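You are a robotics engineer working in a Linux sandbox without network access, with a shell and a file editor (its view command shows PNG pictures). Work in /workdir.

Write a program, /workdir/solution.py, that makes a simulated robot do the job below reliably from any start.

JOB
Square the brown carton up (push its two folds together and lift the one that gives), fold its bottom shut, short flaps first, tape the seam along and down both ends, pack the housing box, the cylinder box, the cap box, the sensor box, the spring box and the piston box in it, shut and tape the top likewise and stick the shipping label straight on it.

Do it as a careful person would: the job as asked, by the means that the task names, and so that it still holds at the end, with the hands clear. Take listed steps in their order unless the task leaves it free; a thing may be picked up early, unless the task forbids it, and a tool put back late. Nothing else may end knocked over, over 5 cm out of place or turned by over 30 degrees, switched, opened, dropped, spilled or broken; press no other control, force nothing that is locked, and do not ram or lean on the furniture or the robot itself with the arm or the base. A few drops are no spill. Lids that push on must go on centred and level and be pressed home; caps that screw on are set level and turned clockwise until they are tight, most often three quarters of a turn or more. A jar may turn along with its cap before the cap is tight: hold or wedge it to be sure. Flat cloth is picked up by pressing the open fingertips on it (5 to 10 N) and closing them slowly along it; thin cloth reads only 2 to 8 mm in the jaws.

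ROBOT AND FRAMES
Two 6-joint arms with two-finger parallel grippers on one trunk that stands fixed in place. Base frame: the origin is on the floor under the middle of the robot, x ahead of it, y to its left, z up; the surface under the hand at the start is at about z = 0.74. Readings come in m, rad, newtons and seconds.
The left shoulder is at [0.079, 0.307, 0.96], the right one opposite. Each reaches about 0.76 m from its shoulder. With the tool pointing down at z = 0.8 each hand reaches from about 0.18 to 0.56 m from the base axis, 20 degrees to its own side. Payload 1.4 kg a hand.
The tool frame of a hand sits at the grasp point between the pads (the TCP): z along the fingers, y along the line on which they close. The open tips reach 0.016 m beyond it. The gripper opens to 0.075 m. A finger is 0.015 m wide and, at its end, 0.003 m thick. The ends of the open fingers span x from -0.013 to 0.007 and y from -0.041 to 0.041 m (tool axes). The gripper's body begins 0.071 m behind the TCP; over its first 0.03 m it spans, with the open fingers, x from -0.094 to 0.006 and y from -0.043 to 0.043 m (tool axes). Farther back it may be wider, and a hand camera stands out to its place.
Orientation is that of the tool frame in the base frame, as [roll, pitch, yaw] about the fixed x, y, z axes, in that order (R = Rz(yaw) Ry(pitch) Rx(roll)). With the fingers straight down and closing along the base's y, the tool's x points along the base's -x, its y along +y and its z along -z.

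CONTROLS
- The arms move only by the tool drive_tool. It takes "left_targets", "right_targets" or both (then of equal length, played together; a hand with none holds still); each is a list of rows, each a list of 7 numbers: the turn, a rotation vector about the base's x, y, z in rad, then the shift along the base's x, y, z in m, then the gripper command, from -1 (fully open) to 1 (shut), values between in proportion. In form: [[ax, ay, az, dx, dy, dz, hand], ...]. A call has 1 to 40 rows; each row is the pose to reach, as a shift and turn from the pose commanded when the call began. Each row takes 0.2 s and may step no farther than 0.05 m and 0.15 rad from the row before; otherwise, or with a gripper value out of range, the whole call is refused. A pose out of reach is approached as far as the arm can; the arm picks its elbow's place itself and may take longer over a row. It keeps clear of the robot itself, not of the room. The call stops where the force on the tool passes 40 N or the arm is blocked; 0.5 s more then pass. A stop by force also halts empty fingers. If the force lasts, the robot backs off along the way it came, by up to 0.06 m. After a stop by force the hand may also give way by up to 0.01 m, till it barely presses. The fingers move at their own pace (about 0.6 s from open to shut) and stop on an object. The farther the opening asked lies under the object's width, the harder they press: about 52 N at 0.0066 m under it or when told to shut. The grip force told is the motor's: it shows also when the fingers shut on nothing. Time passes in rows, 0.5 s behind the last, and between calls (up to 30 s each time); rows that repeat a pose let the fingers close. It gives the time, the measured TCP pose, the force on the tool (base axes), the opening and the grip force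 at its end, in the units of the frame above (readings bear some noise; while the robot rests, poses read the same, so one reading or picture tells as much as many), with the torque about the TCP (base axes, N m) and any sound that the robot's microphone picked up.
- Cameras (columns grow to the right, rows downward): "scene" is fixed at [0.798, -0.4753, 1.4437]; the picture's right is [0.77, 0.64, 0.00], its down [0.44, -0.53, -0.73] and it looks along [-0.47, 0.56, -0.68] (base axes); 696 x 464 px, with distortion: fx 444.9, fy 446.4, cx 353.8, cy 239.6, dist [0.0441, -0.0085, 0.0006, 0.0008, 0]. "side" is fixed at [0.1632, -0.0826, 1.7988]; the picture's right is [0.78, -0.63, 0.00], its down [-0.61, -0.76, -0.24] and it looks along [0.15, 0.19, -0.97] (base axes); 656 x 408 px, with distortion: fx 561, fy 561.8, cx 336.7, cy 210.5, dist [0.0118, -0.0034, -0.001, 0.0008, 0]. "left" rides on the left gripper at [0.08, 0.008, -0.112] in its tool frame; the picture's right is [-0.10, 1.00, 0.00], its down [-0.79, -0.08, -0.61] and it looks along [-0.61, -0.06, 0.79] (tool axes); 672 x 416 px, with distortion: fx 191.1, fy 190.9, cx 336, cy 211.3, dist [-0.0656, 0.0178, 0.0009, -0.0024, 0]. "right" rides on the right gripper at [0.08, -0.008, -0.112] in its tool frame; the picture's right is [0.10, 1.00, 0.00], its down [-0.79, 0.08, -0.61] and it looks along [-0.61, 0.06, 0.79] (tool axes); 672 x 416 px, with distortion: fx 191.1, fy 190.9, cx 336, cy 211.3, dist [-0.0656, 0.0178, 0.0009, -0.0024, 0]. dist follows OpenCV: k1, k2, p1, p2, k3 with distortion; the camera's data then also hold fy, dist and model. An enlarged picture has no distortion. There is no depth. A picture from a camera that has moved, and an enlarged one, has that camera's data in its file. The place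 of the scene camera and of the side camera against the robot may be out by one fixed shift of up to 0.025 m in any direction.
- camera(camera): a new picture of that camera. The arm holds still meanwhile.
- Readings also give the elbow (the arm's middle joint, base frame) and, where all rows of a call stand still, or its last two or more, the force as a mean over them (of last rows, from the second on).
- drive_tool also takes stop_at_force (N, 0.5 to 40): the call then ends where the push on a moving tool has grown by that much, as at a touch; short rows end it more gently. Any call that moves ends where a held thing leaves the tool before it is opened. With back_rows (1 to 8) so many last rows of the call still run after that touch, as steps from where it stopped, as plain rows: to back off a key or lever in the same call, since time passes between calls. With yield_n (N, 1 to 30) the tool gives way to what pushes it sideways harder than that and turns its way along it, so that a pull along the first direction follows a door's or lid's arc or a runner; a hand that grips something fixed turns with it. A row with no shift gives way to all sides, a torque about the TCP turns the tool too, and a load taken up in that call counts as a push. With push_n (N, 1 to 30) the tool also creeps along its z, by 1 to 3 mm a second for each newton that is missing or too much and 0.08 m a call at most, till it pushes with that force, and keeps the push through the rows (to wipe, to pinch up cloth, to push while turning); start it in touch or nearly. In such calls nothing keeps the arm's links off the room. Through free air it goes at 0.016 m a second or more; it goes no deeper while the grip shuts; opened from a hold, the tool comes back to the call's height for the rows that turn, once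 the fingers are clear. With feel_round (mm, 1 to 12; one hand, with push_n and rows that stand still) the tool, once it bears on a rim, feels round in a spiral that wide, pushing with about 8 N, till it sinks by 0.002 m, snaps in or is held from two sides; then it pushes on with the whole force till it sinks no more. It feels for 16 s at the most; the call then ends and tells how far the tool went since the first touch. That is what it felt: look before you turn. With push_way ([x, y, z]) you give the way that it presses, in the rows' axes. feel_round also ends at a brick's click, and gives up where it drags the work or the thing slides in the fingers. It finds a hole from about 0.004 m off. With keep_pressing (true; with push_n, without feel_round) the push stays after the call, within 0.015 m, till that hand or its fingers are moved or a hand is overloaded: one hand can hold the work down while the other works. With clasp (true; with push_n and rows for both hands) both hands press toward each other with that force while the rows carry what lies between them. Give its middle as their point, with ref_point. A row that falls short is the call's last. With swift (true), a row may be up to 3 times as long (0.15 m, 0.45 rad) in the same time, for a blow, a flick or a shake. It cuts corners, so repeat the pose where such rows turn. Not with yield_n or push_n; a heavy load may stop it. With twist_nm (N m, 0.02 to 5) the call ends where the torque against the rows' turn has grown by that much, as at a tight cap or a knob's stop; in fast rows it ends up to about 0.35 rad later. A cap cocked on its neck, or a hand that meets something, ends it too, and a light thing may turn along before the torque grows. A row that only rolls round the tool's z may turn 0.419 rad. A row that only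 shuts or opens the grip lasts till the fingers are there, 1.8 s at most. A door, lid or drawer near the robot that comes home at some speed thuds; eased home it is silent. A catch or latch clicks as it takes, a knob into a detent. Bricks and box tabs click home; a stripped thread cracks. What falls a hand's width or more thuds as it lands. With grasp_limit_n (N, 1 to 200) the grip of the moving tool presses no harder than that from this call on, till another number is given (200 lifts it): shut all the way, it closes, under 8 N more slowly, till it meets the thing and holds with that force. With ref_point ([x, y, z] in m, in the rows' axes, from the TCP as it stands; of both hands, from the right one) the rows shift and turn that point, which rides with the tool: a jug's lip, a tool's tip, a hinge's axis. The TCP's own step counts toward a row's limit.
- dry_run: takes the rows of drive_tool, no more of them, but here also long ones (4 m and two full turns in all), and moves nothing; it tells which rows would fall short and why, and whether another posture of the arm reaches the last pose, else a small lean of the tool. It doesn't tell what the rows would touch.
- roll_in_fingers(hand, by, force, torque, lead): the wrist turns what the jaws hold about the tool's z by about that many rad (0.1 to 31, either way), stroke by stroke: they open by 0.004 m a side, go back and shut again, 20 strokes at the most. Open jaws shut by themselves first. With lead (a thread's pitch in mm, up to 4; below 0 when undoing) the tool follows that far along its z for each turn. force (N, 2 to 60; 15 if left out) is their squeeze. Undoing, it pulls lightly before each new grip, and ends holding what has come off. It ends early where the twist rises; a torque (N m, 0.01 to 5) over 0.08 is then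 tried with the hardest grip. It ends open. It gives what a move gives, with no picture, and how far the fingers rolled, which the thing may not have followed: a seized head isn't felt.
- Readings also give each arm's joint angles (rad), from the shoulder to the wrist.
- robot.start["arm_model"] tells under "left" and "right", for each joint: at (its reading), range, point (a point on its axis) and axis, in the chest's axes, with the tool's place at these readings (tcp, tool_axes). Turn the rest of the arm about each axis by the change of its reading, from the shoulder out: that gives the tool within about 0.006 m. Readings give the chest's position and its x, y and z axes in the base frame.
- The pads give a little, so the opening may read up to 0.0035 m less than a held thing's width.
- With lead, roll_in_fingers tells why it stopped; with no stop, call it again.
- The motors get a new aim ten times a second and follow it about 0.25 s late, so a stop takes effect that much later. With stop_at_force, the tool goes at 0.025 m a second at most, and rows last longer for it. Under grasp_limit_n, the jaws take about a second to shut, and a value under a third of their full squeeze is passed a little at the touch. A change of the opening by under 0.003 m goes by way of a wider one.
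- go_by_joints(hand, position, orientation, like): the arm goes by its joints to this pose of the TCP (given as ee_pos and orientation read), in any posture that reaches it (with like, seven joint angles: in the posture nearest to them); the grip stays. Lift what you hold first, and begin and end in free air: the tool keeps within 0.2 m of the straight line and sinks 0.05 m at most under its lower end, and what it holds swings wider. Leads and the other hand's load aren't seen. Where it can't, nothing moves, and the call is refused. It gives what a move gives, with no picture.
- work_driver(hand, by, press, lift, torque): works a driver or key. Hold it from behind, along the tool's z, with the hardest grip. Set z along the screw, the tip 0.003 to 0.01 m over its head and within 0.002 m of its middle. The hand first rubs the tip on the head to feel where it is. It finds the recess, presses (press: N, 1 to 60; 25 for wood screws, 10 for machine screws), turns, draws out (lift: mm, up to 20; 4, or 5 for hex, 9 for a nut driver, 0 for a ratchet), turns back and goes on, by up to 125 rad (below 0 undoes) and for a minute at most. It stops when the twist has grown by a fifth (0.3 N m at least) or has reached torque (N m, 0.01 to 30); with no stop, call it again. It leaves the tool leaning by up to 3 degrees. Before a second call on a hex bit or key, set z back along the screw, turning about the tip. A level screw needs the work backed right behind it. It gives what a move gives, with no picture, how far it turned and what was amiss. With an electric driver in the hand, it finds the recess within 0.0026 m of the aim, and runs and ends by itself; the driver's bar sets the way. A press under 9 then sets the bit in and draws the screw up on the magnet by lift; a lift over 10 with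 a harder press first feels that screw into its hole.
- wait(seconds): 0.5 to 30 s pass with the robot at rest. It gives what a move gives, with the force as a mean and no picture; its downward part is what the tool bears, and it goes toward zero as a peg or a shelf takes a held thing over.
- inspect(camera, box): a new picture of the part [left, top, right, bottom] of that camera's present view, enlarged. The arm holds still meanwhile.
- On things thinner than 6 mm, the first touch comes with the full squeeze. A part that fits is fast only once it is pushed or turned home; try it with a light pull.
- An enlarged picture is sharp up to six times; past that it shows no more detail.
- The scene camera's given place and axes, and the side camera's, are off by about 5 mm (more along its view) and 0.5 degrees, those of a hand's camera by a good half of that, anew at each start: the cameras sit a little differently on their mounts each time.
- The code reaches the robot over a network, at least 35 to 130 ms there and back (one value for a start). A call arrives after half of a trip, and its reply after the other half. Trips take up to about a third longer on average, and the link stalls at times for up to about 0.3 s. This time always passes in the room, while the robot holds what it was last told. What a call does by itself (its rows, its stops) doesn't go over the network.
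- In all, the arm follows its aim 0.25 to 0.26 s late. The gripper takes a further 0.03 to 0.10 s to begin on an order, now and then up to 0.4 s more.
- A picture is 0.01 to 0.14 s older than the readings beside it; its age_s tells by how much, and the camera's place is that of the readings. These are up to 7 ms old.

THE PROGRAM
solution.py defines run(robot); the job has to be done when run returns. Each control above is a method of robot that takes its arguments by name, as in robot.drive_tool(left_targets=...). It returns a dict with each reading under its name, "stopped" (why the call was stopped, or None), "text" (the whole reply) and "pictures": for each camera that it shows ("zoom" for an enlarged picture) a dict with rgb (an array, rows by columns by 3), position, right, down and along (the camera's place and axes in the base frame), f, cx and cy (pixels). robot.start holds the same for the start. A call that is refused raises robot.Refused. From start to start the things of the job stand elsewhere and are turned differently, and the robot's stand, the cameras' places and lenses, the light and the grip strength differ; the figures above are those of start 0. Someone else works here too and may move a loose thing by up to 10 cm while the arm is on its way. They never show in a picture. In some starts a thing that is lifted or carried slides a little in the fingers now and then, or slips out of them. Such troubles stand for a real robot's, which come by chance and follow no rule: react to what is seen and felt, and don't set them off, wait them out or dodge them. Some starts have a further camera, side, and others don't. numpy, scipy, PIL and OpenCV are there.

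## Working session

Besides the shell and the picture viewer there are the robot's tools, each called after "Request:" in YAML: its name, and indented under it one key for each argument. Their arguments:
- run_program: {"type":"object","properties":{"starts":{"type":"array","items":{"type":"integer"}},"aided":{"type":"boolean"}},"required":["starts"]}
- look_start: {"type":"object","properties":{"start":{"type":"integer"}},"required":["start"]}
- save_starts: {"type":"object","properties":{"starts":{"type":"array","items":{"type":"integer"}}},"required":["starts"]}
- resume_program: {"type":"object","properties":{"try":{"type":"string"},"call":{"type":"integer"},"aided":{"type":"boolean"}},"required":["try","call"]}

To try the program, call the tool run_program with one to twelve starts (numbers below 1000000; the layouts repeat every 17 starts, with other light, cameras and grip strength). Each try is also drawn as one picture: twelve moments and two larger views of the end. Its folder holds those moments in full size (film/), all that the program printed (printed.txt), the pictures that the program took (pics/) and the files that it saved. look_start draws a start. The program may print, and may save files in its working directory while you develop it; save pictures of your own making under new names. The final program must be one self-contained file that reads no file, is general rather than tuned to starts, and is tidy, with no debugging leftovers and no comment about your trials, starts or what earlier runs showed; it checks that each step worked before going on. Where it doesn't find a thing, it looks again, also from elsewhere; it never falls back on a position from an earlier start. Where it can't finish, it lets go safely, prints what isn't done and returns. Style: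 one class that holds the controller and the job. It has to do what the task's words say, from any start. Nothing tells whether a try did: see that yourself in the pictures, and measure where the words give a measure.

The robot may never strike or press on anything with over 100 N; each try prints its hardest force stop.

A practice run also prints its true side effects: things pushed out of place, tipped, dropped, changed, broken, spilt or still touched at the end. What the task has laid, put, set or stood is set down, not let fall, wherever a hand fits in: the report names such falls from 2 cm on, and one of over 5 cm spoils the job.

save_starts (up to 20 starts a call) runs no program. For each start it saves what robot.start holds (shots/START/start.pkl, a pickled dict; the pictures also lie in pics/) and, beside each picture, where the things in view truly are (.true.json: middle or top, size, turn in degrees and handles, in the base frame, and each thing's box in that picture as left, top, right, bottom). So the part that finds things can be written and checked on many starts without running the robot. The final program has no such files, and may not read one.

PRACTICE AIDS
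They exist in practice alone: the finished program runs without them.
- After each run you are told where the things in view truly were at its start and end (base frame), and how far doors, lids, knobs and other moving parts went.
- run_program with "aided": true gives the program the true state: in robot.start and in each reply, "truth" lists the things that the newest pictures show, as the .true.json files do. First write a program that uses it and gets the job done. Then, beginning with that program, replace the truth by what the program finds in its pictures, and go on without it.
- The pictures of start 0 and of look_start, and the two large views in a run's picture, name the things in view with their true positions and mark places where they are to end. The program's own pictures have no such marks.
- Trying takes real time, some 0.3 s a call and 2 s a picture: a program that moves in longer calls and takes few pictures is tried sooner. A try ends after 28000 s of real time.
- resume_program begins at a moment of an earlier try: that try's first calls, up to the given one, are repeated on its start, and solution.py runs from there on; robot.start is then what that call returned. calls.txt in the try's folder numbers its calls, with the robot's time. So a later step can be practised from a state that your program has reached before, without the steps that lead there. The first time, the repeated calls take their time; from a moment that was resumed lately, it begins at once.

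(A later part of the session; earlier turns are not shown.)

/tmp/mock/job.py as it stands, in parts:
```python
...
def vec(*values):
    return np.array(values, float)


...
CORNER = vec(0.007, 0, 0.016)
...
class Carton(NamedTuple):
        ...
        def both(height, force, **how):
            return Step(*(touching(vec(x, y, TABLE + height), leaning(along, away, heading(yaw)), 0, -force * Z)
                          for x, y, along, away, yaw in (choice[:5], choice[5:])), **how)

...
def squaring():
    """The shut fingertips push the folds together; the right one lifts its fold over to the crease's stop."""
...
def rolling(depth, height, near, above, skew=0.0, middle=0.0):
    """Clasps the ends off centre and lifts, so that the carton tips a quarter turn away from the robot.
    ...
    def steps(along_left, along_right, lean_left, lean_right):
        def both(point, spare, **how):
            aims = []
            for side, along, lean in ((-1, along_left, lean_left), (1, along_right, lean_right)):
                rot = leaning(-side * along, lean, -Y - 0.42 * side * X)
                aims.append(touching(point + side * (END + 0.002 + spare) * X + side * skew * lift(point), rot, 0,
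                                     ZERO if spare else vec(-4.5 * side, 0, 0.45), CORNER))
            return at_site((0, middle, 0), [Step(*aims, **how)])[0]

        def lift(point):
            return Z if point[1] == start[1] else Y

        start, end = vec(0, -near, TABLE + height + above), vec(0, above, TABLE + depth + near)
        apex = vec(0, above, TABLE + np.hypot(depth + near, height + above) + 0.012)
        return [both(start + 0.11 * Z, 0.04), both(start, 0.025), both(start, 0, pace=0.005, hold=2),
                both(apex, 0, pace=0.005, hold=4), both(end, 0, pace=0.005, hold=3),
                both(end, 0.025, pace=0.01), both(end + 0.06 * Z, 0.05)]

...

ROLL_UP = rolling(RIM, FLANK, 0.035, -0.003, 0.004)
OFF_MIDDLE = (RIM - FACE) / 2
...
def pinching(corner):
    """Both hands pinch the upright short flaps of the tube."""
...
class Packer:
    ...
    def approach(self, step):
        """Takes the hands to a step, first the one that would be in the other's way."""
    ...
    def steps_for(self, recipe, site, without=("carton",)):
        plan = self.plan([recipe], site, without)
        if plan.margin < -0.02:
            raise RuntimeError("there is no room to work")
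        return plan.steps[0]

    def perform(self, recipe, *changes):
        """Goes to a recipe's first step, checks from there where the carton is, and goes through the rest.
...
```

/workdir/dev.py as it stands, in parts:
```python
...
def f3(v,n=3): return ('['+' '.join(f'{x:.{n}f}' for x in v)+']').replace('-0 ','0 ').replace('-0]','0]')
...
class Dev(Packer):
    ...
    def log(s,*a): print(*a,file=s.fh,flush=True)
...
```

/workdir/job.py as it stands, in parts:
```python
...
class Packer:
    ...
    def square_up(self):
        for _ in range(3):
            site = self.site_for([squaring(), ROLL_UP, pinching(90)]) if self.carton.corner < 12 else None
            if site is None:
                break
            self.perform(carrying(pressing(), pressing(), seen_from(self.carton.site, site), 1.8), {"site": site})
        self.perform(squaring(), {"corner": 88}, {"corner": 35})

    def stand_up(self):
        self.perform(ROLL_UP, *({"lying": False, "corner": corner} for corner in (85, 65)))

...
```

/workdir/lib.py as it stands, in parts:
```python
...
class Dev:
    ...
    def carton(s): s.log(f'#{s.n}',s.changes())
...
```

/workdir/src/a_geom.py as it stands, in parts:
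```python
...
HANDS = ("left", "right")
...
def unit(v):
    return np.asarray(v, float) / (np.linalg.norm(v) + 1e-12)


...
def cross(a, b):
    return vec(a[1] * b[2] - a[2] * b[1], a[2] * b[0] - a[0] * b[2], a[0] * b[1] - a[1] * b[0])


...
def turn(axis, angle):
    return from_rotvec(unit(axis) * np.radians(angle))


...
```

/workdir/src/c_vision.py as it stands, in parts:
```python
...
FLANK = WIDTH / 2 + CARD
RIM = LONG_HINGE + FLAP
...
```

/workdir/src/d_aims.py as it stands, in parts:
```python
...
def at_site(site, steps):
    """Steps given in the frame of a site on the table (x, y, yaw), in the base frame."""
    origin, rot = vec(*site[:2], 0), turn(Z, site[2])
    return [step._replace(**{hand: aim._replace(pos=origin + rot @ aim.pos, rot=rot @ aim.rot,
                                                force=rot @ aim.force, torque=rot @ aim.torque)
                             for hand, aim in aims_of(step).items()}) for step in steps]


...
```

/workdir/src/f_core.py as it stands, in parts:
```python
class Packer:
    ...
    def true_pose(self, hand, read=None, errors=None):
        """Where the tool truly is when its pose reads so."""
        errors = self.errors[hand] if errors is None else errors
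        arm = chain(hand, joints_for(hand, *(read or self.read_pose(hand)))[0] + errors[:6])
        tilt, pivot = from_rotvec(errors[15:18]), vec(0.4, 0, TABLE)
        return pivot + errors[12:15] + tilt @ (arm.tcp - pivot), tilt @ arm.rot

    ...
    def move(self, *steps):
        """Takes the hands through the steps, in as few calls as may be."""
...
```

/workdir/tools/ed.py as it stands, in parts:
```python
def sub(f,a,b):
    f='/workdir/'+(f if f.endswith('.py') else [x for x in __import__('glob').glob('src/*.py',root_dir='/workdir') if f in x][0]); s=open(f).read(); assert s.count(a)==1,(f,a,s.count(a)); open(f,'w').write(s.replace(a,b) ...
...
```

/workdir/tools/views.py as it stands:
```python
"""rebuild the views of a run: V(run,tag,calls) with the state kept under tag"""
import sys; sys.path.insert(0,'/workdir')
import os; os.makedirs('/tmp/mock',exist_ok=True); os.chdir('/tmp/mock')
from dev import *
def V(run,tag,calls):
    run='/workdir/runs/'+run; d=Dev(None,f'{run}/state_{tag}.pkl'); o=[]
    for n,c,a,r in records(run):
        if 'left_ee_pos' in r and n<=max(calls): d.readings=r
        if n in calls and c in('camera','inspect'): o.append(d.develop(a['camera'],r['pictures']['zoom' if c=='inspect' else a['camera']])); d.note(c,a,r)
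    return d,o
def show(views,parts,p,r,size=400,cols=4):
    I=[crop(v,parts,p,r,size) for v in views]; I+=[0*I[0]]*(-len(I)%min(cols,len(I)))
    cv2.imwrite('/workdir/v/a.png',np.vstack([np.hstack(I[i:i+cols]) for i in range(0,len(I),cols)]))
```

```bash
cd /workdir; cat src/g_survey.py; sed -n 1,101p src/a_geom.py | head -60
```

```text
    # ------------------------------------------------------------ survey

    def survey(self):
        """Finds the things, and from many views of them the errors of the arms and cameras."""
        for camera, picture in self.cameras.items():
            self.develop(camera, picture)
        self.carton, self.places = None, {}
        views = self.look_round(OVER_MIDDLE + OVER_SIDE)
        for hand in HANDS:
            self.find_mount(hand, [view for view in views if view["camera"] == hand])
        for middle in patches(mosaic(views, "card", 0.01), 0.24, self.haunt("carton"), 1):
            found = (self.find("carton", [view], np.linalg.norm(FLOOR - middle, axis=2) < 0.3, 0.72)
                     for view in best_views(views, vec(*middle, TABLE), 0.22, 8))
            self.places.update(islice((("carton", place) for place in found if place is not None), 1))
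        if not self.places:
            raise RuntimeError("the flat carton was not found")
        self.calibrate(views)
        for swing in (None, -0.7, -1.2, 0.3):
            if swing and len(self.places) < len(THINGS):
                self.map_table(views)
                views += self.look_round([(swing, 0.1, 1.6, 1.3, 1.57, 0)])
            for name in THINGS:
                if name not in self.places and (place := self.find(name, views, self.haunt(name))) is not None:
                    self.places[name] = place
        if len(self.places) < len(THINGS):
            raise RuntimeError("not found: " + ", ".join(name for name in THINGS if name not in self.places))
        self.calibrate(views)
        self.map_table(views)
        self.done.add("survey")

    def look_round(self, postures):
        """Views from the fixed cameras, and from the idle hands in those of the postures that have room."""
        views, idle = [], [hand for hand in HANDS if not self.busy(hand)]
        self.park(*idle[:-1])
        for hand in reversed(idle):
            for posture in postures:
                aim, other = self.aim_at(hand, posture), self.body(OTHER[hand], self.aims[OTHER[hand]])
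                if self.clearance(self.body(hand, aim), other, planes(self.obstacles())) > -0.01:
                    self.travel(hand, aim._replace(opening=WIDE))
                    views.append(self.look(hand))
            self.park(hand)
        return views + [self.look(camera) for camera in self.cameras if camera not in HANDS]

    def find_mount(self, hand, views):
        """Sets the place of a hand's camera by the open fingertips, which stay dark in all its views."""
        view, errors = views[0], self.errors[hand]
        dark = np.max([each["tone"][..., 2] for each in views], 0) < -0.45
        pos, rot = self.true_pose(hand, view["read"])
        tips = pos + np.array([FINGERTIP, FINGERTIP * (1, -1, 1)]) @ rot.T
        seen = []
        for column, row in project(view, tips).astype(int):
            rows, columns = np.nonzero(dark[row - 22:row + 22, column - 22:column + 22])
            if len(rows) == 0:
                return
            seen.append((column - 22 + columns[rows < rows.min() + 3].mean(), row - 22 + rows.min()))

        def residuals(shift):
            pose = self.camera_pose(view, np.r_[errors[:6], shift, errors[9:]])
            return np.r_[(project(view, tips, pose) - seen).ravel() / 0.5, shift / 0.004]

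        errors[6:9] = least_squares(residuals, np.zeros(3), np.full(3, 1e-4))

    def calibrate(self, views):
        """Takes in one view after another, refining the cameras' errors and the things' places together."""
        doubts = {**{name: ARM_DOUBT if name in HANDS else CAMERA_DOUBT for name in self.errors},
                  **{name: PLACE_DOUBT for name in self.places}, "view": VIEW_DOUBT}
        ends = np.cumsum([len(doubt) for doubt in doubts.values()])
        slots = {name: slice(end - len(doubts[name]), end) for name, end in zip(doubts, ends)}
        state = np.concatenate([*self.errors.values(), *self.places.values(), np.zeros(6)])
        prior = np.diag(np.concatenate(list(doubts.values())) ** 2)
        covariance = prior.copy()
        reaches = (0.015, 0.008, 0.004) if len(self.places) > 1 else (0.05, 0.04, 0.025, 0.012, 0.006)

        def model(x):
            return [part for name in self.places for part in THINGS[name].model(*x[slots[name]])]

        def pose_of(x):
            pos, rot = self.camera_pose(view, x[slots[view["camera"]]])
            return pos + x[-6:-3], from_rotvec(x[-3:]) @ rot

        for view in views:
            state[-6:], covariance[-6:], covariance[:, -6:] = 0, prior[-6:], prior[:, -6:]
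            if view["camera"] not in HANDS:
                place, view["pose"] = state[slots["carton"]], pose_of(state)
                seen = search([view], flat_parts, place[:2], 0.07, place[2:])[0]
                state[slots[view["camera"]]][:2] += place[:2] - seen[1:3]
            x, narrowed, view["share"] = fit([view], model, state, covariance, reaches, pose_of=pose_of)
            if view["share"] > 0.5:
                state, covariance = x, (narrowed + narrowed.T) / 2
        self.places = {name: state[slots[name]] for name in self.places}
        self.carton = flat_carton(*self.places["carton"])
        self.errors = {name: state[slots[name]] for name in self.errors}
        for view in views:
            view["pose"] = self.camera_pose(view, self.errors[view["camera"]])

    def haunt(self, name, anywhere=False):
        """The region of FLOOR in which to seek a thing; boxes are on the board, unless they may be `anywhere`."""
        region = np.minimum(*(np.linalg.norm(FLOOR - SHOULDER[hand][:2], axis=2) for hand in HANDS)) < 0.7
        if "board" in self.places and not anywhere:
            region &= footprint(board_parts(*self.places["board"])) == (name in BOXES)
        return region & ~footprint(self.obstacles([name, "board"])[1:])

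    def map_table(self, views):
        """Maps how far each spot is from the rim of the table, and from walls and tall things."""
        bare = cv2.medianBlur((mosaic(views, "table", 0) > 0.5).astype(np.uint8), 5)
        top = cv2.morphologyEx(bare | footprint(self.obstacles()[1:], 0.01), cv2.MORPH_CLOSE, np.ones((13, 13), np.uint8))
        top = cv2.morphologyEx(top, cv2.MORPH_OPEN, np.ones((5, 5), np.uint8))
        ray = FLOOR / (np.linalg.norm(FLOOR, axis=2, keepdims=True) + 1e-9)
        nearer = sum(on_floor(top, FLOOR * share) for share in np.linspace(0, 1, 40)) > 0
        farther = sum(on_floor(top, FLOOR + ray * step) for step in np.linspace(0, 0.8, 40)) > 0
        room = top | farther & ~nearer | (FLOOR[..., 0] < 0.3) & (np.abs(FLOOR[..., 1]) < 0.47)
        room = cv2.dilate(cv2.morphologyEx(room, cv2.MORPH_CLOSE, np.ones((5, 5), np.uint8)), np.ones((3, 3), np.uint8))
        self.table, self.room = depth_within(top), depth_within(room)
"""Erects a flat carton, tapes its bottom, packs six boxes, tapes the top and labels it.

Lengths are in metres, forces in newtons and angles in degrees, except for joint angles and
rotation vectors, which are in radians. A pose is a pair (position, rotation matrix).
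"""
import re
from collections import Counter, namedtuple
from functools import lru_cache, partial
from itertools import islice
from typing import NamedTuple

import cv2
import numpy as np
from scipy import optimize
from scipy.spatial.distance import cdist
from scipy.spatial.transform import Rotation

X, Y, Z = np.eye(3)
ZERO = np.zeros(3)
HANDS = ("left", "right")
TABLE = 0.74
TRIES = 5


# ---------------------------------------------------------------- geometry

def vec(*values):
    return np.array(values, float)


def unit(v):
    return np.asarray(v, float) / (np.linalg.norm(v) + 1e-12)


def at_most(v, length):
    return unit(v) * min(np.linalg.norm(v), length)


def sin(angle):
    return np.sin(np.radians(angle))


def cos(angle):
    return np.cos(np.radians(angle))


def heading(angle):
    """The level unit vector with this azimuth."""
    return vec(cos(angle), sin(angle), 0)


def azimuth(v):
    return np.degrees(np.arctan2(v[1], v[0]))


def wrap(angle, period=360):
    return (angle + period / 2) % period - period / 2


def cross(a, b):
```

```bash
cd /workdir; cat runs/075_start37/log.txt | cut -c1-200; echo; cut -c1-260 runs/073_start41/log.txt | head -50
```

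```text
#48 L[-125 -1 -1]z1 F[-3 1] R[274 1 2]z1 F[0 2] c[0 2 2] y-1 t0 w[2.0]
#49 L[-114 -1 1]z3 F[-2 -2] R[265 2 4]z4 F[1 -1] c[0 2 2] y-1 t0 w[2.0]
#50 L[-117 -1 2]z5 F[1 -1] R[265 -2 3]z4 F[0 -1] c[0 2 2] y-1 t0 w[2.0]
#51 L[-116 -1 2]z5 F[0 -1] R[265 1 5]z5 F[-1 -1] c[0 2 2] y-1 t0 w[2.0]
=== pre call 51 t=146 real=14 cpu=1
#52 L[-108 -2 2]z1 F[-1 3] R[259 4 7]z4 F[3 2] c[0 2 2] y-1 t0 w[2.0]
#53 L[-107 0 2]z1 F[-8 1] R[257 3 7]z4 F[9 1] c[0 2 2] y-1 t0 w[2.0]
#54 L[-105 0 2]z1 F[-9 4] R[256 3 8]z4 F[13 -2] c[0 2 2] y-1 t0 w[2.0]
#55 L[-103 1 2]z1 F[-16 3] R[255 2 8]z4 F[18 2] c[0 2 2] y-1 t0 w[2.0]
#56 L[-105 1 2]z1 F[-13 1] R[256 2 14]z9 F[13 0] c[0 2 2] y-1 t0 w[4.2]
#57 L[-105 1 2]z1 F[-11 3] R[255 2 19]z14 F[14 1] c[0 2 2] y-1 t0 w[6.1]
#58 L[-105 1 2]z1 F[-12 3] R[255 3 26]z22 F[13 -1] c[0 2 2] y-1 t0 w[8.9]
#59 L[-105 1 2]z1 F[-12 3] R[253 3 35]z30 F[13 0] c[0 2 2] y-1 t0 w[12.6]
#60 L[-105 1 2]z1 F[-12 3] R[249 2 49]z43 F[13 0] c[0 2 2] y-1 t0 w[17.9]
#61 L[-106 1 2]z1 F[-12 2] R[244 3 63]z55 F[13 2] c[0 2 2] y-1 t0 w[24.0]

#2 look_ro RF[-4 -6 -3] 
#4 look_ro RF[2 5 1] 
#6 look_ro R 
#8 look_ro R 
#9 look_ro R 
#11 look_ro R 
#13 look_ro R 
#15 look_ro R 
#17 look_ro R 
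#19 look_ro R 
#20 look_ro R 
#23 look_ro L 
#25 look_ro L 
#27 look_ro L 
#29 look_ro LF[5 1 2] 
#30 look_ro L 
#32 look_ro L 
#34 look_ro LF[-6 -1 0] 
#36 look_ro L 
#38 look_ro L 
#40 look_ro Le[-6 0 -2]F[-5 0 0] 
#41 look_ro LF[4 -1 0] 
err  car[-18 -5 0] boa[-15 -2 0] hou[-17 -2 0] cyl[-17 -3 0] cap[-17 -2 0] spr[-19 -2 3] pis[-18 -3 0] sen[-17 -3 0] gun[-18 -4 0] lab[-19 -3 -1]
=== survey call 45 t=132 real=118 cpu=16
   plan squarin rolling pinchin m1  6s
   plan squarin rolling pinchin m3 [371 -137 -83] 22s
   plan squarin m1  1s
   fit4 0.85 [439 -129 -92] c3 [1 1 1 -1] err[0 0 0 0]
#52 perform Le[2 3 0]F[1 6 6] Re[-5 15 4]F[4 -7 0] carton[465 -120 742 -95 0] lw=48
#53 perform L Re[8 6 11] carton[462 -117 742 -94 0]
#54 perform L R carton[462 -108 742 -96 0] lw=85
#55 perform L R 
   fit4 0.88 [445 -112 -96] c85 [1 -2 0 0] err[1 1 0 0]
=== square_up call 61 t=214 real=198 cpu=39
   fit4 0.86 [445 -113 -96] c85 [2 -1 0 1] err[1 0 0 0]
#68 perform Le[-3 -10 6] Re[-1 7 3]F[-6 0 -3] carton[419 -76 834 -87 44] lw=63
#69 perform L R carton[426 -96 742 -67 0] lw=77
   fit4W 0.88 [410 -100 -67] c77 [1 -2 0 -1] err[2 1 0 0]
=== stand_up call 75 t=242 real=226 cpu=46
   fit4 0.75 [409 -102 -67] c77 [0 -1 0 0] err[1 0 0 0]
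#82 perform Le[9 -20 25] Re[-12 15 7]F[-8 2 -2] carton[419 -91 742 -72 0] lw=80
#83 perform LF[-2 2 -5] RF[-9 2 -4] 
   fit4 0.88 [402 -95 -72] c81 [0 -2 -1 -1] err[2 1 0 0]
=== stand_up89 call 89 t=285 real=256 cpu=48
   fit4 0.83 [402 -97 -72] c82 [0 -1 0 0] err[1 0 0 0]
#96 perform Le[7 -20 24] Re[-11 16 6] carton[411 -81 742 -77 0]
#97 perform L R 
   fit4 0.87 [394 -87 -77] c82 [0 -1 -1 0] err[1 0 0 0]
=== stand_up103 call 103 t=321 real=285 cpu=50
   fit4 0.83 [394 -87 -77] c82 [0 0 0 1] err[0 0 0 0]
```

```bash
cd /workdir; cat tools/why.py; python tools/why.py 073_start41 | cut -c1-330 | head -20; cut -c1-220 runs/073_start35/log.txt | sed -n '22,200p'
```

```text
"""why did the last drive call of a run fall short"""
import sys; sys.path.insert(0,'/workdir/tools')
from views import *
last=None
for n,c,a,r in records('/workdir/runs/'+sys.argv[1]):
    if c=='drive_tool' and ('out of reach' in r['text'] or r['stopped']):
        print(n,[l[:500] for l in r['text'].split('\n') if 'out of reach' in l or 'stopped in' in l],[len(v) for v in a.values()],*[f3(r[h+'_joint angles'],2) for h in HANDS])
#41 look_ro L 
err  car[4 -2 0] boa[7 3 -1] hou[6 -1 -1] cyl[5 0 -1] cap[7 0 -1] spr[7 1 0] pis[7 3 0] sen[7 1 -1] gun[1 -1 -1] lab[0 -2 0]
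=== survey call 45 t=125 real=119 cpu=16
   plan squarin rolling pinchin m-1  7s
   plan squarin rolling pinchin m1 [389 -67 -84] 27s
   plan squarin m-1  2s
   fit4 0.84 [489 8 -82] c3 [-1 0 -1 2] err[-1 -2 1 0]
#52 perform Le[-3 9 -1]F[-1 7 8] Re[13 -13 7]F[1 -8 0] carton[493 26 766 -80 13] lw=18
#53 perform L Re[13 8 26]F[-4 -2 6] carton[493 29 742 -84 0]
#54 perform L R carton[485 30 742 -86 0] lw=85
#55 perform L R 
   fit4 0.72 [489 25 -86] c85 [0 0 -1 1] err[0 -2 0 0]
   fit4W 0.73 [489 25 -86] c85 [0 -1 -1 1] err[0 -1 0 0]
=== square_up call 61 t=201 real=211 cpu=41
   fit4 0.80 [489 28 -87] c83 [-1 -2 1 0] err[0 -2 -1 -1]
#68 perform Le[-3 -2 -1] R carton[395 25 904 -85 103] lw=88
#69 perform LF[-5 -2 -2] R carton[403 27 861 -87 90]
   fit4 0.77 [486 25 -87] c90 [-3 -4 3 -1] err[2 -2 0 -1]
   fit4 0.73 [486 24 -87] c89 [-4 -4 3 0] err[2 -2 0 -1]
=== stand_up call 75 t=236 real=237 cpu=42
   plan tucking pinchin m12 [411 24 -88] 4s
   fit4 0.70 [485 26 -88] c90 [-2 0 -1 0] err[1 0 0 -1]
#82 perform L op2.8 R op2.6 
#83 perform L RF[4 3 3] carton[328 25 861 -88 90] lw=91
   fit4 0.75 [410 25 -88] c92 [-3 0 -1 0] err[2 -1 0 -1]
   fit4 0.83 [409 27 -88] c90 [-4 0 2 0] err[0 0 0 0]
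#96 perform Le[-2 4 2] Re[-2 -7 0] lbf=172 rbf=170 lw=89
#97 perform L RF[-7 -4 -4] lbf=96 rbf=94
   fit4 0.70 [411 21 -88] c91 [93 0 98 0] err[2 -4 0 0]
   fit4 0.48 [411 23 -88] c91 [-4 1 1 -1] err[2 -2 0 -1]
   fit4W 0.70 [411 21 -88] c91 [93 0 98 0] err[2 -4 0 0]
   fit4W 0.48 [411 23 -88] c91 [-4 1 1 -1] err[2 -2 0 -1]
=== tuck_bottom call 103 t=308 real=301 cpu=54
   plan shuttin taping. rolling rolling towing. m6 [399 -149 -53] 31s
   fit3 0.82 [408 21 -88] c89 [94 -1 98 0] err[0 -4 0 0]
#109 perform L op2.7 carton[326 29 861 -87 90] lw=88
#110 perform L carton[325 -185 861 -53 90]
   fit4 0.77 [392 -147 -53] c88 [93 1 96 0] err[0 -3 0 0]
   fit4 0.63 [392 -146 -53] c88 [93 2 95 -2] err[0 -2 0 0]
#123 perform L op2.7 R 
#124 perform Le[-8 -3 -13]F[2 0 5] Re[-10 -20 -19]F[-1 -2 5] carton[352 -186 857 -22 89] fbf=14 kbf=76 lw=90
#125 perform Le[-2 8 -10]F[-2 -2 16] R carton[354 -180 857 -22 89] kbf=91 fbf=9
   fit4W 0.45 [387 -114 -22] c90 [95 35 92 3] err[0 -3 2 0]
   fit4W 0.46 [388 -112 -21] c89 [101 2 103 1] err[1 -1 2 1]
FAIL seal-bottom RuntimeError('the carton is not as it should be') seal:1820 perform:1708 see:1663
=== fail130 call 130 t=411 real=426 cpu=93
#131 let_go LF[4 -5 1] R kbf=54
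#132 park LF[5 -2 2] ftf=-18
   fit4W 0.56 [383 -115 -19] c88 [83 81 83 81] err[0 -5 1 1]
   fit4W 0.61 [383 -116 -20] c89 [96 52 99 50] err[0 -6 1 0]
   fit4W 0.70 [383 -116 -20] c89 [96 53 97 7] err[0 -6 1 0]
   fit4W 0.45 [382 -115 -19] c88 [94 29 89 50] err[0 -5 1 1]
   fit4W 0.48 [383 -112 -19] c88 [94 2 97 3] err[1 -2 1 1]
=== recover139 call 139 t=449 real=459 cpu=102
   fit4 0.67 [383 -114 -21] c89 [94 56 96 8] err[1 -4 1 -1]
#146 perform Le[-3 6 -10]F[-1 1 18] Re[6 9 6]F[0 0 8] carton[351 -176 857 -18 89] fbf=61 kbf=90
#147 perform Le[1 18 -7]F[-1 6 15] RF[4 0 2] carton[353 -185 859 -16 89] lw=88 fbf=84 rbf=97
   fit4 0.58 [381 -118 -18] c89 [82 92 88 88] err[0 -3 1 -2]
   fit4 0.47 [378 -118 -18] c91 [86 52 90 51] err[-3 -3 1 -2]
   fit4W 0.58 [381 -118 -18] c89 [82 92 88 88] err[0 -3 1 -2]
   fit4W 0.47 [378 -118 -18] c91 [86 52 90 51] err[-3 -3 1 -2]
#156 take R op21.9 gun[389 -499 770 -82 1]
#157 take RF[4 -1 -7] op21.9 gun[388 -498 836 -82 1]
   plan taping. m-7  0s
#158 tape RF[-1 -1 -6] op21.9 gun[545 -169 1083 -29 88]
   grasp [-6.0 0.2 -0.1] [0.1 3.3 0.5] 0.69
   plan taping. m-15  0s
#162 tape R op21.9 Le[0 17 -7]F[1 2 17] gun[553 -168 1000 21 91]
#163 tape RF[-2 1 -6] op21.9 gun[556 -167 1003 20 91]
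#164 tape RF[0 0 -7] op21.9 Le[0 17 -8]F[0 3 18] gun[539 -165 1037 21 92] !! heard: rip, rip
#165 tape Re[16 -15 2]F[5 -2 6] op21.9 Le[0 17 -8]F[2 2 15] gun[439 -139 1077 -18 91]
#166 tape Re[10 -11 0] op21.9 gun[423 -124 1076 -16 91]
#167 tape Re[8 -10 0] op21.9 rbf=99
#168 tape Re[7 -9 0] op21.9 
#169 tape Re[1 -6 -2]F[2 -1 5] op21.9 Le[-4 7 -3]F[2 2 17] kbf=87 gun[367 -108 1073 -16 91] rbf=97 fbf=87 !! heard: snap, rip, rip, rip
#170 tape R op21.9 Le[-4 6 -2]F[0 1 16] gun[170 -41 1027 -16 91] !! heard: rip, rip, rip, rip, rip
#171 tape Re[5 -7 4]F[-8 3 -2] op21.9 Le[-4 6 -2]F[1 1 15] gun[175 -47 1027 -16 91] !! heard: rip
#172 tape Re[6 -5 7]F[-4 1 -2] op21.9 gun[176 -41 1026 -16 91]
#173 tape Re[6 -6 3] op21.9 gun[176 -43 1020 -16 91]
#174 tape Re[5 -7 2]F[-1 1 -5] op21.9 
#175 tape Re[0 3 1] op21.9 Le[-3 6 -11]F[1 1 7] gun[209 -53 1113 -14 91] rbf=94 !! heard: rip, snap
#176 tape RF[0 0 -4] op21.9 L 
#178 approac RF[0 1 -4] op21.9 gun[396 -479 880 -88 9]
#179 approac R op21.9 gun[388 -497 837 -82 0]
   grasp [-3.7 0.4 -0.0] [-0.1 0.4 0.4] 0.92
#182 put_gun RF[-3 -1 -5] op21.9 
#183 put_gun Re[-3 2 1]F[-3 1 7] op21.9 gun[385 -493 769 -82 0]
#184 put_gun RF[5 0 -3] 
   fit4 0.71 [381 -119 -16] c86 [86 87 88 87] err[-1 -4 1 0]
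   fit4 0.54 [381 -121 -16] c87 [91 58 85 65] err[-1 -6 1 0]
   fit4W 0.71 [381 -119 -16] c86 [86 87 88 87] err[-1 -4 1 0]
   fit4W 0.54 [381 -121 -16] c87 [91 58 85 65] err[-1 -6 1 0]
   tape [nan nan nan 66 55 64 -1 5 nan nan nan] min-1
FAIL seal-bottom RuntimeError('the tape has a gap') seal:1830
=== fail191 call 191 t=617 real=636 cpu=117
#192 let_go L R 
   fit4 0.69 [382 -120 -16] c87 [84 87 84 87] err[0 -5 1 0]
   fit4W 0.69 [382 -120 -16] c87 [84 87 84 87] err[0 -5 1 0]
=== recover200 call 200 t=643 real=657 cpu=119
   fit4 0.67 [382 -118 -18] c88 [82 83 83 86] err[0 -3 1 -2]
#207 perform Le[-2 13 -7]F[-1 2 22] Re[-8 -2 -5]F[1 -1 10] carton[354 -182 858 -16 89]
#208 perform Le[-4 11 -5]F[0 5 18] R 
   fit4 0.55 [381 -113 -17] c90 [82 90 90 102] err[-2 -3 2 -1]
   fit4 0.54 [381 -113 -17] c90 [82 87 86 102] err[-2 -3 2 -1]
   fit4W 0.56 [381 -113 -17] c90 [82 90 95 91] err[-2 -3 2 -1]
   fit4W 0.56 [381 -113 -17] c90 [82 83 85 92] err[-2 -3 2 -1]
#217 take R op21.7 gun[385 -497 770 -80 1]
#218 take Re[3 1 1]F[-1 0 -9] op21.7 gun[387 -497 838 -80 1]
   plan taping. m-7  0s
#219 tape RF[-6 1 -8] op21.7 gun[553 -172 1080 -28 88]
#220 tape RF[5 -1 -1] op21.7 gun[547 -163 1082 -28 88]
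   grasp [-6.7 0.3 -0.6] [0.1 3.2 0.2] 0.65
   plan taping. m-14  0s
#224 tape RF[10 -2 0] op21.7 Le[-4 11 -6]F[-2 4 16] gun[556 -160 1000 20 91]
#225 tape RF[12 -2 1] op21.7 Le[-4 10 -6]F[-1 3 18] gun[541 -159 1039 6 91] !! heard: rip, rip
#226 tape RF[7 -3 -2] op21.7 gun[542 -159 1033 11 91]
#227 tape RF[4 -2 -4] op21.7 gun[541 -159 1039 10 91]
#228 tape Re[0 -7 -3]F[5 -2 5] op21.7 Le[-4 10 -6]F[0 2 17] gun[429 -127 1071 -16 91] !! heard: rip, rip, rip
#229 tape Re[-1 -11 -4] op21.7 
#230 tape Re[-3 -8 -4] op21.7 gun[427 -118 1071 -17 90] !! heard: rip
#231 tape Re[-4 -5 -4] op21.7 
#232 tape Re[0 -4 -2]F[1 -1 5] op21.7 Le[-4 6 -2]F[-1 2 15] gun[367 -102 1073 -15 91] !! heard: rip, rip
#233 tape R op21.7 Le[-4 6 -2]F[-1 0 15] carton[354 -185 859 -15 89] gun[168 -40 1027 -15 91] !! heard: rip, rip, rip, rip, rip
#234 tape Re[9 -11 9]F[-6 0 -1] op21.7 Le[-4 5 -2]F[0 1 14] gun[176 -48 1031 -16 91] !! heard: rip
#235 tape Re[11 -9 17] op21.7 gun[178 -40 1030 -16 91]
#236 tape Re[13 -6 25]F[-5 1 3] op21.7 
#237 tape Re[10 -9 6] op21.7 gun[175 -43 1004 -16 91]
#238 tape Re[0 4 0]F[1 0 -6] op21.7 Le[-4 10 -21]F[4 -2 1] carton[357 -181 859 -15 89] gun[208 -51 1113 -13 92] !! heard: rip, snap
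#239 tape Re[0 4 0]F[0 0 -5] op21.7 LF[7 -3 1] 
#241 approac R op21.7 gun[403 -466 887 -86 12]
#242 approac R op21.7 gun[384 -497 837 -80 1]
   grasp [-3.4 0.1 0.2] [-0.1 0.5 0.2] 0.89
#245 put_gun RF[-5 0 -4] op21.7 gun[382 -494 835 -80 1]
#246 put_gun Re[-3 1 1]F[-2 0 4] op21.7 gun[382 -493 769 -81 0]
#247 put_gun R 
   fit4 0.69 [384 -116 -14] c86 [85 84 80 87] err[0 -5 1 1]
   fit4 0.52 [383 -117 -15] c87 [88 58 88 66] err[-1 -6 1 0]
   fit4W 0.69 [384 -116 -14] c86 [85 84 80 87] err[0 -5 1 1]
   fit4W 0.52 [383 -117 -15] c87 [88 58 88 66] err[-1 -6 1 0]
   tape [nan nan nan 65 55 66 62 59 nan nan nan] min51
=== seal-bottom call 254 t=806 real=829 cpu=136
   plan rolling m-136  0s
FAIL lay_down RuntimeError('there is no room to work') lay_down:1741 perform:1698 steps_for:1690
=== fail254 call 254 t=806 real=829 cpu=136
#255 let_go L R 
   fit4 0.67 [384 -116 -14] c87 [84 84 79 101] err[0 -5 1 1]
   fit4W 0.67 [384 -116 -14] c87 [84 84 79 101] err[0 -5 1 1]
=== recover263 call 263 t=833 real=849 cpu=138
   plan rolling m-136  0s
FAIL lay_down RuntimeError('there is no room to work') lay_down:1741 perform:1698 steps_for:1690
=== fail263 call 263 t=833 real=849 cpu=139
STOPPED
```

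```bash
cd /workdir; cat tools/ed.py; grep -n "CORNER\|^TIP\|FINGERTIP\|^END\|^RIM\|FLANK =\|SHORT_HINGE =\|JOINT_DRAG" src/a_geom.py src/b_arm.py src/c_vision.py; cat > solution.py <<'E'
import sys; sys.path.insert(0,'/workdir')
from dev import *
def walls(d):
    def f(x=''):
        T=d.truth; o=f'#{d.n}'
        c={k:np.array(T['brown carton'+k]['centre'])+d.gauge for k in('',' back wall',' left wall',' right wall')}
        up=unit(c[' back wall']-c['']); u=unit(c[' right wall']-c[' left wall']); ax=unit(cross(up,u)); n=cross(ax,up)
        for h in HANDS:
            a=d.aims[h]; p,R=d.true_pose(h); q=p+R@a.at-c[f' {h} wall']
            o+=f' {h[0].upper()}{f3(np.array([q@n,q@ax,q@up])*1e3,0)} F{f3(turn(Z,-d.carton.site[2])@d.readings[h+"_force"],0)}'
        d.log(o,f"z{(c[''][2]+c[' back wall'][2])/2*1e3:.0f} t{np.degrees(np.arcsin(-ax[2])):.0f} c{np.degrees(np.arccos(up@u)):.0f}",sum('brown carton'+k in d.fresh for k in c))
    d.roller=d.after=f
def run(robot):
    d=Dev(robot,f'/workdir/runs/073_start{os.getcwd().split("start")[1]}/state_square_up.pkl')
    S=at_site(d.carton.site,d.steps_for(ROLL_UP,d.carton.site)); d.log([f3(a.rot[:,2],2) for a in S[1][:2]])
    d.approach(S[0]); d.move(*S[:2]); walls(d); d.chunk=4
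    d.move(*S[2:])
E
```

```text
def sub(f,a,b):
    f='/workdir/'+(f if f.endswith('.py') else [x for x in __import__('glob').glob('src/*.py',root_dir='/workdir') if f in x][0]); s=open(f).read(); assert s.count(a)==1,(f,a,s.count(a)); open(f,'w').write(s.replace(a,b))
def cut(f,a,b,new=''):
    """replace from a up to (not including) b; b=None: to the end"""
    f='/workdir/'+(f if f.endswith('.py') else [x for x in __import__('glob').glob('src/*.py',root_dir='/workdir') if f in x][0]); s=open(f).read(); assert s.count(a)==1,(f,a,s.count(a)); i=s.index(a); j=s.index(b,i+1) if b else len(s); open(f,'w').write(s[:i]+new+s[j:]); return s[i:j]
src/b_arm.py:11:JOINT_DRAG = vec(2.3, 6.3, 5.3, 3.5, 3.9, 4.0) / 1000
src/b_arm.py:15:TIP = vec(0, 0, 0.016)
src/b_arm.py:16:CORNER = vec(0.007, 0, 0.016)
src/b_arm.py:19:FINGERTIP = vec(0.004, 0.0388, 0.016)
src/c_vision.py:31:END = LENGTH / 2 + CARD
src/c_vision.py:32:FLANK = WIDTH / 2 + CARD
src/c_vision.py:33:RIM = LONG_HINGE + FLAP
```

Request:
resume_program:
  try: "073_start41"
  call: 61
  aided: true

```text
start 41: the program ran to its end; ended at 243 s after 18 calls; force stops 0; side effects: none; picture: runs/076_start41/film.png
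truly, at the start (base frame, m): brown carton middle [0.457, -0.124, 0.742], turned -92.0 degrees; housing box middle [0.525, 0.258, 0.763], turned -82.0 degrees; brown carton inside top [0.418, -0.123, 0.818], turned -92.0 degrees; cylinder box middle [0.539, 0.128, 0.765], turned -87.0 degrees; cap box middle [0.445, 0.249, 0.766], turned -85.0 degrees; sensor box middle [0.459, 0.12, 0.761], turned -81.0 degrees; spring box middle [0.373, 0.241, 0.762], turned -80.0 degrees; piston box middle [0.387, 0.112, 0.763], turned -86.0 degrees; shipping label middle [0.648, -0.504, 0.815], turned -71.0 degrees; brown carton front bottom flap middle [0.373, -0.121, 0.742], turned to 0.0 degrees (shut 90.0, open 0.0); brown carton back bottom flap middle [0.367, -0.271, 0.751], turned to 0.0 degrees (shut 90.0, open 0.0); brown carton left bottom flap middle [0.379, -0.086, 0.748], turned to 0.0 degrees (shut 90.0, open 0.0); brown carton back wall middle [0.451, -0.274, 0.751], turned to 178.0 degrees (shut 90.0, open 0.0); brown carton right bottom flap middle [0.37, -0.306, 0.744], turned to -0.0 degrees (shut 90.0, open 0.0); brown carton left wall middle [0.458, -0.089, 0.748], turned to 2.0 degrees (shut 90.0, open 0.0); order board middle [0.448, 0.181, 0.744], turned -84.0 degrees
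truly, at the end (base frame, m): brown carton middle [0.438, -0.095, 0.742], turned -67.0 degrees; housing box middle [0.525, 0.258, 0.763], turned -82.0 degrees; brown carton inside top [0.401, -0.111, 0.819], turned -67.0 degrees; cylinder box middle [0.539, 0.128, 0.765], turned -87.0 degrees; cap box middle [0.445, 0.249, 0.766], turned -85.0 degrees; sensor box middle [0.459, 0.12, 0.761], turned -81.0 degrees; spring box middle [0.373, 0.241, 0.762], turned -80.0 degrees; piston box middle [0.387, 0.112, 0.763], turned -86.0 degrees; shipping label middle [0.648, -0.504, 0.815], turned -71.0 degrees; brown carton left top flap middle [0.471, 0.028, 0.819], turned to 0.9 degrees (shut 90.0, open 0.0); brown carton right bottom flap middle [0.412, -0.24, 0.817], turned to 1.3 degrees (shut 90.0, open 0.0); brown carton back bottom flap middle [0.369, -0.15, 0.893], turned to 0.0 degrees (shut 90.0, open 0.0); brown carton right wall middle [0.486, -0.209, 0.818], turned to 80.8 degrees (shut 90.0, open 0.0); brown carton back top flap middle [0.523, -0.084, 0.895], turned to 0.0 degrees (shut 90.0, open 0.0); brown carton left wall middle [0.397, -0.003, 0.818], turned to 80.8 degrees (shut 90.0, open 0.0); brown carton back wall middle [0.446, -0.117, 0.894], turned to 99.2 degrees (shut 90.0, open 0.0)
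truly, parts that move: brown carton front bottom flap turns from 90 (shut) to 0 (open) degrees: 0 at the start, 0 to 0.1 on the way, 0.1 at the end; brown carton back bottom flap turns from 90 (shut) to 0 (open) degrees: 0 at the start, 0 to 0 on the way, 0 at the end; brown carton left bottom flap turns from 90 (shut) to 0 (open) degrees: 0 at the start, 0 to 0.6 on the way, 0.6 at the end; brown carton back wall turns from 90 (shut) to 0 (open) degrees: 178 at the start, 49.6 to 178 on the way, 99.2 at the end; brown carton right bottom flap turns from 90 (shut) to 0 (open) degrees: -0 at the start, -0 to 3.6 on the way, 1.3 at the end; brown carton left wall turns from 90 (shut) to 0 (open) degrees: 2 at the start, 2 to 84.9 on the way, 80.8 at the end; brown carton right wall turns from 90 (shut) to 0 (open) degrees: 2 at the start, 2 to 130.4 on the way, 80.8 at the end; brown carton left top flap turns from 90 (shut) to 0 (open) degrees: 0 at the start, -0.1 to 1 on the way, 0.9 at the end
```

```bash
cd /workdir; cat runs/076*/log.txt
```

```text
['[0.28 -0.62 -0.73]', '[0.40 0.55 -0.73]']
#64 move L R 
#65 L[-20 -34 -5] F[-3 -6 2] R[5 -37 4] F[1 2 -3] z818 t-0 c85 4
#66 L[-2 -34 1] F[-2 1 2] R[0 -37 5] F[5 3 0] z818 t-0 c85 4
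#67 L[-2 -34 0] F[-6 -2 2] R[0 -36 5] F[6 0 0] z818 t-0 c85 4
#68 L[-2 -31 16] F[-2 2 -1] R[0 -37 5] F[4 -1 -1] z826 t0 c83 4
#69 L[-2 -32 22] F[-2 -1 -3] R[1 -36 4] F[4 1 -3] z838 t6 c69 4
#70 L[-2 -32 22] F[-2 -1 -1] R[1 -36 4] F[4 3 -1] z852 t15 c67 4
#71 L[-2 -31 22] F[-5 -6 -2] R[1 -35 4] F[2 -5 -2] z866 t24 c67 4
#72 L[-2 -32 25] F[-2 -1 -2] R[1 -36 4] F[3 -1 -2] z882 t24 c67 4
#73 L[-2 -34 27] F[-2 -1 -1] R[1 -35 4] F[2 -3 -2] z896 t33 c67 4
#74 L[-1 -34 43] F[-1 -1 -1] R[1 -37 7] F[1 -1 -1] z888 t45 c66 4
#75 L[-1 -33 42] F[-3 -5 1] R[1 -37 6] F[2 -1 1] z876 t45 c62 4
#76 L[-1 -29 42] F[-3 -1 3] R[1 -38 6] F[3 0 0] z870 t44 c62 4
#77 L[4 71 85] F[0 -1 0] R[3 -43 66] F[1 4 0] z826 t-0 c80 4
#78 L[-36 90 114] F[0 -3 -2] R[17 -55 123] F[-1 -2 -2] z818 t-1 c81 4
#79 L[-46 94 132] F[0 -1 -2] R[21 -59 144] F[1 -1 -2] z818 t-1 c81 4
```

```bash
cd /workdir; python - <<'E'
import sys; sys.path.insert(0,'tools')
from ed import *
sub('e_moves','''ZERO if spare else vec(-4.5 * side, 0, 0.45), CORNER))''','''ZERO if spare else vec(-7.5 * side, 0, 0), CORNER))''')
sub('e_moves','''        return [both(start + 0.11 * Z, 0.04), both(start, 0.025), both(start, 0, pace=0.005, hold=2),
                both(apex, 0, pace=0.005, hold=4), both(end, 0, pace=0.005, hold=3),
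                both(end, 0.025, pace=0.01), both(end + 0.06 * Z, 0.05)]''','''        return [both(start + 0.11 * Z, 0.04), both(start, 0.025), both(start, 0.003, pace=0.01, exact=True),
                both(start, 0, pace=0.005, hold=1), both(apex, 0, pace=0.005, hold=4), both(end, 0, pace=0.005, hold=3),
                both(end, 0.025, pace=0.01), both(end + 0.06 * Z, 0.05)]''')
sub('e_moves','0.035, -0.003, 0.004)','0.035, -0.003, 0.007)')
E
cat >> dev.py <<'E'
def walls(d):
    def f(x=''):
        T=d.truth; o=f'#{d.n}'
        c={k:np.array(T['brown carton'+k]['centre'])+d.gauge for k in('',' back wall',' left wall',' right wall')}
        up=unit(c[' back wall']-c['']); u=unit(c[' right wall']-c[' left wall']); ax=unit(cross(up,u)); n=cross(ax,up)
        for h in HANDS:
            a=d.aims[h]; p,R=d.true_pose(h); q=p+R@a.at-c[f' {h} wall']
            o+=f' {h[0].upper()}{f3(np.array([q@n,q@ax,q@up])*1e3,0)} F{f3(turn(Z,-d.carton.site[2])@d.readings[h+"_force"],0)}'
        d.log(o,f"z{(c[''][2]+c[' back wall'][2])/2*1e3:.0f} t{np.degrees(np.arcsin(-ax[2])):.0f} c{np.degrees(np.arccos(up@u)):.0f}",sum('brown carton'+k in d.fresh for k in c))
    d.roller=d.after=f
E
cat > solution.py <<'E'
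import sys; sys.path.insert(0,'/workdir')
from dev import *
def run(robot):
    d=Dev(robot,f'/workdir/runs/073_start{os.getcwd().split("start")[1]}/state_square_up.pkl')
    S=at_site(d.carton.site,d.steps_for(ROLL_UP,d.carton.site)); d.log([f3(a.rot[:,2],2) for a in S[1][:2]])
    d.approach(S[0]); d.move(*S[:2]); walls(d); d.chunk=4
    d.move(*S[2:])
E
```

```text
(no output)
```

Request:
resume_program:
  try: "073_start41"
  call: 61
  aided: true

```text
start 41: the program ran to its end; ended at 244 s after 18 calls; force stops 0; side effects: none; picture: runs/077_start41/film.png
truly, at the start (base frame, m): brown carton middle [0.457, -0.124, 0.742], turned -92.0 degrees; housing box middle [0.525, 0.258, 0.763], turned -82.0 degrees; brown carton inside top [0.418, -0.123, 0.818], turned -92.0 degrees; cylinder box middle [0.539, 0.128, 0.765], turned -87.0 degrees; cap box middle [0.445, 0.249, 0.766], turned -85.0 degrees; sensor box middle [0.459, 0.12, 0.761], turned -81.0 degrees; spring box middle [0.373, 0.241, 0.762], turned -80.0 degrees; piston box middle [0.387, 0.112, 0.763], turned -86.0 degrees; shipping label middle [0.648, -0.504, 0.815], turned -71.0 degrees; brown carton front bottom flap middle [0.373, -0.121, 0.742], turned to 0.0 degrees (shut 90.0, open 0.0); brown carton back bottom flap middle [0.367, -0.271, 0.751], turned to 0.0 degrees (shut 90.0, open 0.0); brown carton left bottom flap middle [0.379, -0.086, 0.748], turned to 0.0 degrees (shut 90.0, open 0.0); brown carton back wall middle [0.451, -0.274, 0.751], turned to 178.0 degrees (shut 90.0, open 0.0); brown carton right bottom flap middle [0.37, -0.306, 0.744], turned to -0.0 degrees (shut 90.0, open 0.0); brown carton left wall middle [0.458, -0.089, 0.748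], turned to 2.0 degrees (shut 90.0, open 0.0); order board middle [0.448, 0.181, 0.744], turned -84.0 degrees
truly, at the end (base frame, m): brown carton middle [0.456, -0.119, 0.742], turned -101.0 degrees; housing box middle [0.525, 0.258, 0.763], turned -82.0 degrees; cylinder box middle [0.539, 0.128, 0.765], turned -87.0 degrees; cap box middle [0.445, 0.249, 0.766], turned -85.0 degrees; sensor box middle [0.459, 0.12, 0.761], turned -81.0 degrees; spring box middle [0.373, 0.241, 0.762], turned -80.0 degrees; piston box middle [0.387, 0.112, 0.763], turned -86.0 degrees; shipping label middle [0.648, -0.504, 0.815], turned -71.0 degrees; brown carton right wall middle [0.434, -0.237, 0.818], turned to 84.0 degrees (shut 90.0, open 0.0); brown carton right top flap middle [0.512, -0.252, 0.818], turned to -1.3 degrees (shut 90.0, open 0.0); brown carton back wall middle [0.453, -0.134, 0.895], turned to 96.0 degrees (shut 90.0, open 0.0); brown carton left wall middle [0.475, -0.017, 0.818], turned to 84.0 degrees (shut 90.0, open 0.0); brown carton back top flap middle [0.536, -0.15, 0.895], turned to 0.1 degrees (shut 90.0, open 0.0); brown carton left bottom flap middle [0.397, -0.003, 0.818], turned to 1.3 degrees (shut 90.0, open 0.0); brown carton right bottom flap middle [0.355, -0.222, 0.818], turned to -0.0 degrees (shut 90.0, open 0.0); brown carton back bottom flap middle [0.371, -0.119, 0.895], turned to 0.1 degrees (shut 90.0, open 0.0)
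truly, parts that move: brown carton front bottom flap turns from 90 (shut) to 0 (open) degrees: 0 at the start, 0 to 0 on the way, 0 at the end; brown carton back bottom flap turns from 90 (shut) to 0 (open) degrees: 0 at the start, 0 to 0.1 on the way, 0.1 at the end; brown carton left bottom flap turns from 90 (shut) to 0 (open) degrees: 0 at the start, 0 to 3 on the way, 1.3 at the end; brown carton back wall turns from 90 (shut) to 0 (open) degrees: 178 at the start, 51.9 to 178 on the way, 96 at the end; brown carton right bottom flap turns from 90 (shut) to 0 (open) degrees: -0 at the start, -0 to -0 on the way, -0 at the end; brown carton left wall turns from 90 (shut) to 0 (open) degrees: 2 at the start, 2 to 128.1 on the way, 84 at the end; brown carton right wall turns from 90 (shut) to 0 (open) degrees: 84.7 at the start, 84 to 128.1 on the way, 84 at the end; brown carton left top flap turns from 90 (shut) to 0 (open) degrees: 0 at the start, 0 to 0 on the way, -0 at the end
```

```bash
cd /workdir; cat runs/077*/log.txt
```

```text
['[0.28 -0.62 -0.73]', '[0.40 0.55 -0.73]']
#64 move L op0.3 R 
#65 L[-11 -35 -11] F[-1 -2 1] R[1 -34 4] F[0 2 0] z818 t0 c85 4
#66 L[-2 -35 -7] F[-4 -3 0] R[1 -35 5] F[3 0 0] z818 t0 c85 4
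#67 L[0 -35 -6] F[-7 0 -1] R[-1 -35 6] F[5 -5 1] z818 t1 c103 4
#68 L[0 -35 -6] F[-5 -2 -3] R[-1 -34 6] F[6 1 -2] z828 t5 c106 4
#69 L[-1 -36 -6] F[-6 -2 -3] R[-1 -35 6] F[5 5 -3] z842 t10 c106 4
#70 L[-1 -35 -6] F[-5 -1 -2] R[-2 -34 7] F[5 -1 -1] z854 t22 c108 4
#71 L[-1 -35 -8] F[-5 -7 -2] R[-1 -33 12] F[5 0 -2] z867 t30 c110 4
#72 L[-1 -34 -10] F[-4 0 -2] R[-1 -27 26] F[3 0 -2] z881 t36 c117 4
#73 L[-1 -33 -10] F[-3 0 -1] R[-1 -18 52] F[3 0 -1] z896 t39 c121 4
#74 L[-1 -33 -11] F[-3 0 -1] R[0 -18 53] F[1 -1 -1] z900 t39 c122 4
#75 L[-3 -33 -11] F[-4 -6 0] R[-2 -18 51] F[1 0 4] z888 t39 c126 4
#76 L[-2 -34 -12] F[-4 0 1] R[-1 -16 52] F[3 -2 4] z880 t37 c127 4
#77 L[-4 -42 -8] F[-1 0 -1] R[2 -10 48] F[0 3 0] z874 t34 c120 4
#78 L[-42 -21 76] F[1 7 0] R[-6 19 79] F[0 -1 0] z818 t0 c86 4
#79 L[-86 -20 130] F[0 3 -1] R[18 23 139] F[-2 -2 -2] z818 t-0 c84 4
```

```bash
cd /workdir; python - <<'E'
import sys; sys.path.insert(0,'tools')
from ed import *
sub('e_moves','vec(-7.5 * side, 0, 0)','-7 * side * X')
sub('e_moves','''ROLL_UP = rolling(RIM, FLANK, 0.035, -0.003, 0.007)
''','''def rolling_up(corner=88):
    """The tube shears easily, so clasping it a little askew keeps it square."""
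    return rolling(RIM, FLANK, 0.035, -0.003, 0.0004 * (90 - corner))


''')
sub('h_carton','[squaring(), ROLL_UP, pinching(90)]','[squaring(), rolling_up(), pinching(90)]')
sub('h_carton','self.perform(ROLL_UP, *({"lying": False, "corner": corner} for corner in (85, 65)))','self.perform(rolling_up(self.carton.corner), {"lying": False})')
E
sed -i 's/ROLL_UP/rolling_up(d.carton.corner)/' solution.py; sed -i 's/d.chunk=4/d.chunk=6/' solution.py; grep -n "class Carton" -A32 src/c_vision.py
```

```text
57:class Carton(NamedTuple):
58-    """How the carton is: `upper` are the folds of the flaps that face up, or the robot while it lies."""
59-    site: np.ndarray
60-    corner: float = 2
61-    upper: tuple = (0, 0, 0, 0)
62-    lower: float = 0
63-    lying: bool = True
64-
65-    def centre(self):
66-        if self.lying:
67-            slant = cos(self.corner) * heading(self.site[2]) + sin(self.corner) * Z
68-            return vec(*self.site[:2], TABLE + CARD) + WIDTH / 2 * slant
69-        return vec(*self.site[:2], TABLE + (FACE if self.lower else RIM))
70-
71-    def parts(self):
72-        axes = turn(Z, self.site[2]) @ turn(X, 90 * self.lying)
73-        return carton_parts(self.centre(), axes, self.corner, self.upper, [self.lower] * 4)
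74-
75-
76-def flat_carton(x, y, yaw):
77-    """The flat carton with its middle at x, y. A carton's site is the middle of what it rests on."""
78-    return Carton(vec(x, y, yaw) - WIDTH / 2 * heading(yaw))
79-
80-
81-@lru_cache(64)
82-def flat_parts(x, y, yaw):
83-    return flat_carton(x, y, yaw).parts()
84-
85-
86-BOARD_TOP = TABLE + 0.008
87-BOXES = {"housing": ("red", vec(0.088, 0.046, 0.030)), "cylinder": ("green", vec(0.088, 0.046, 0.034)),
88-         "cap": ("blue", vec(0.088, 0.046, 0.036)), "sensor": ("white", vec(0.080, 0.036, 0.026)),
89-         "spring": ("yellow", vec(0.056, 0.042, 0.028)), "piston": ("black", vec(0.052, 0.046, 0.030))}
```

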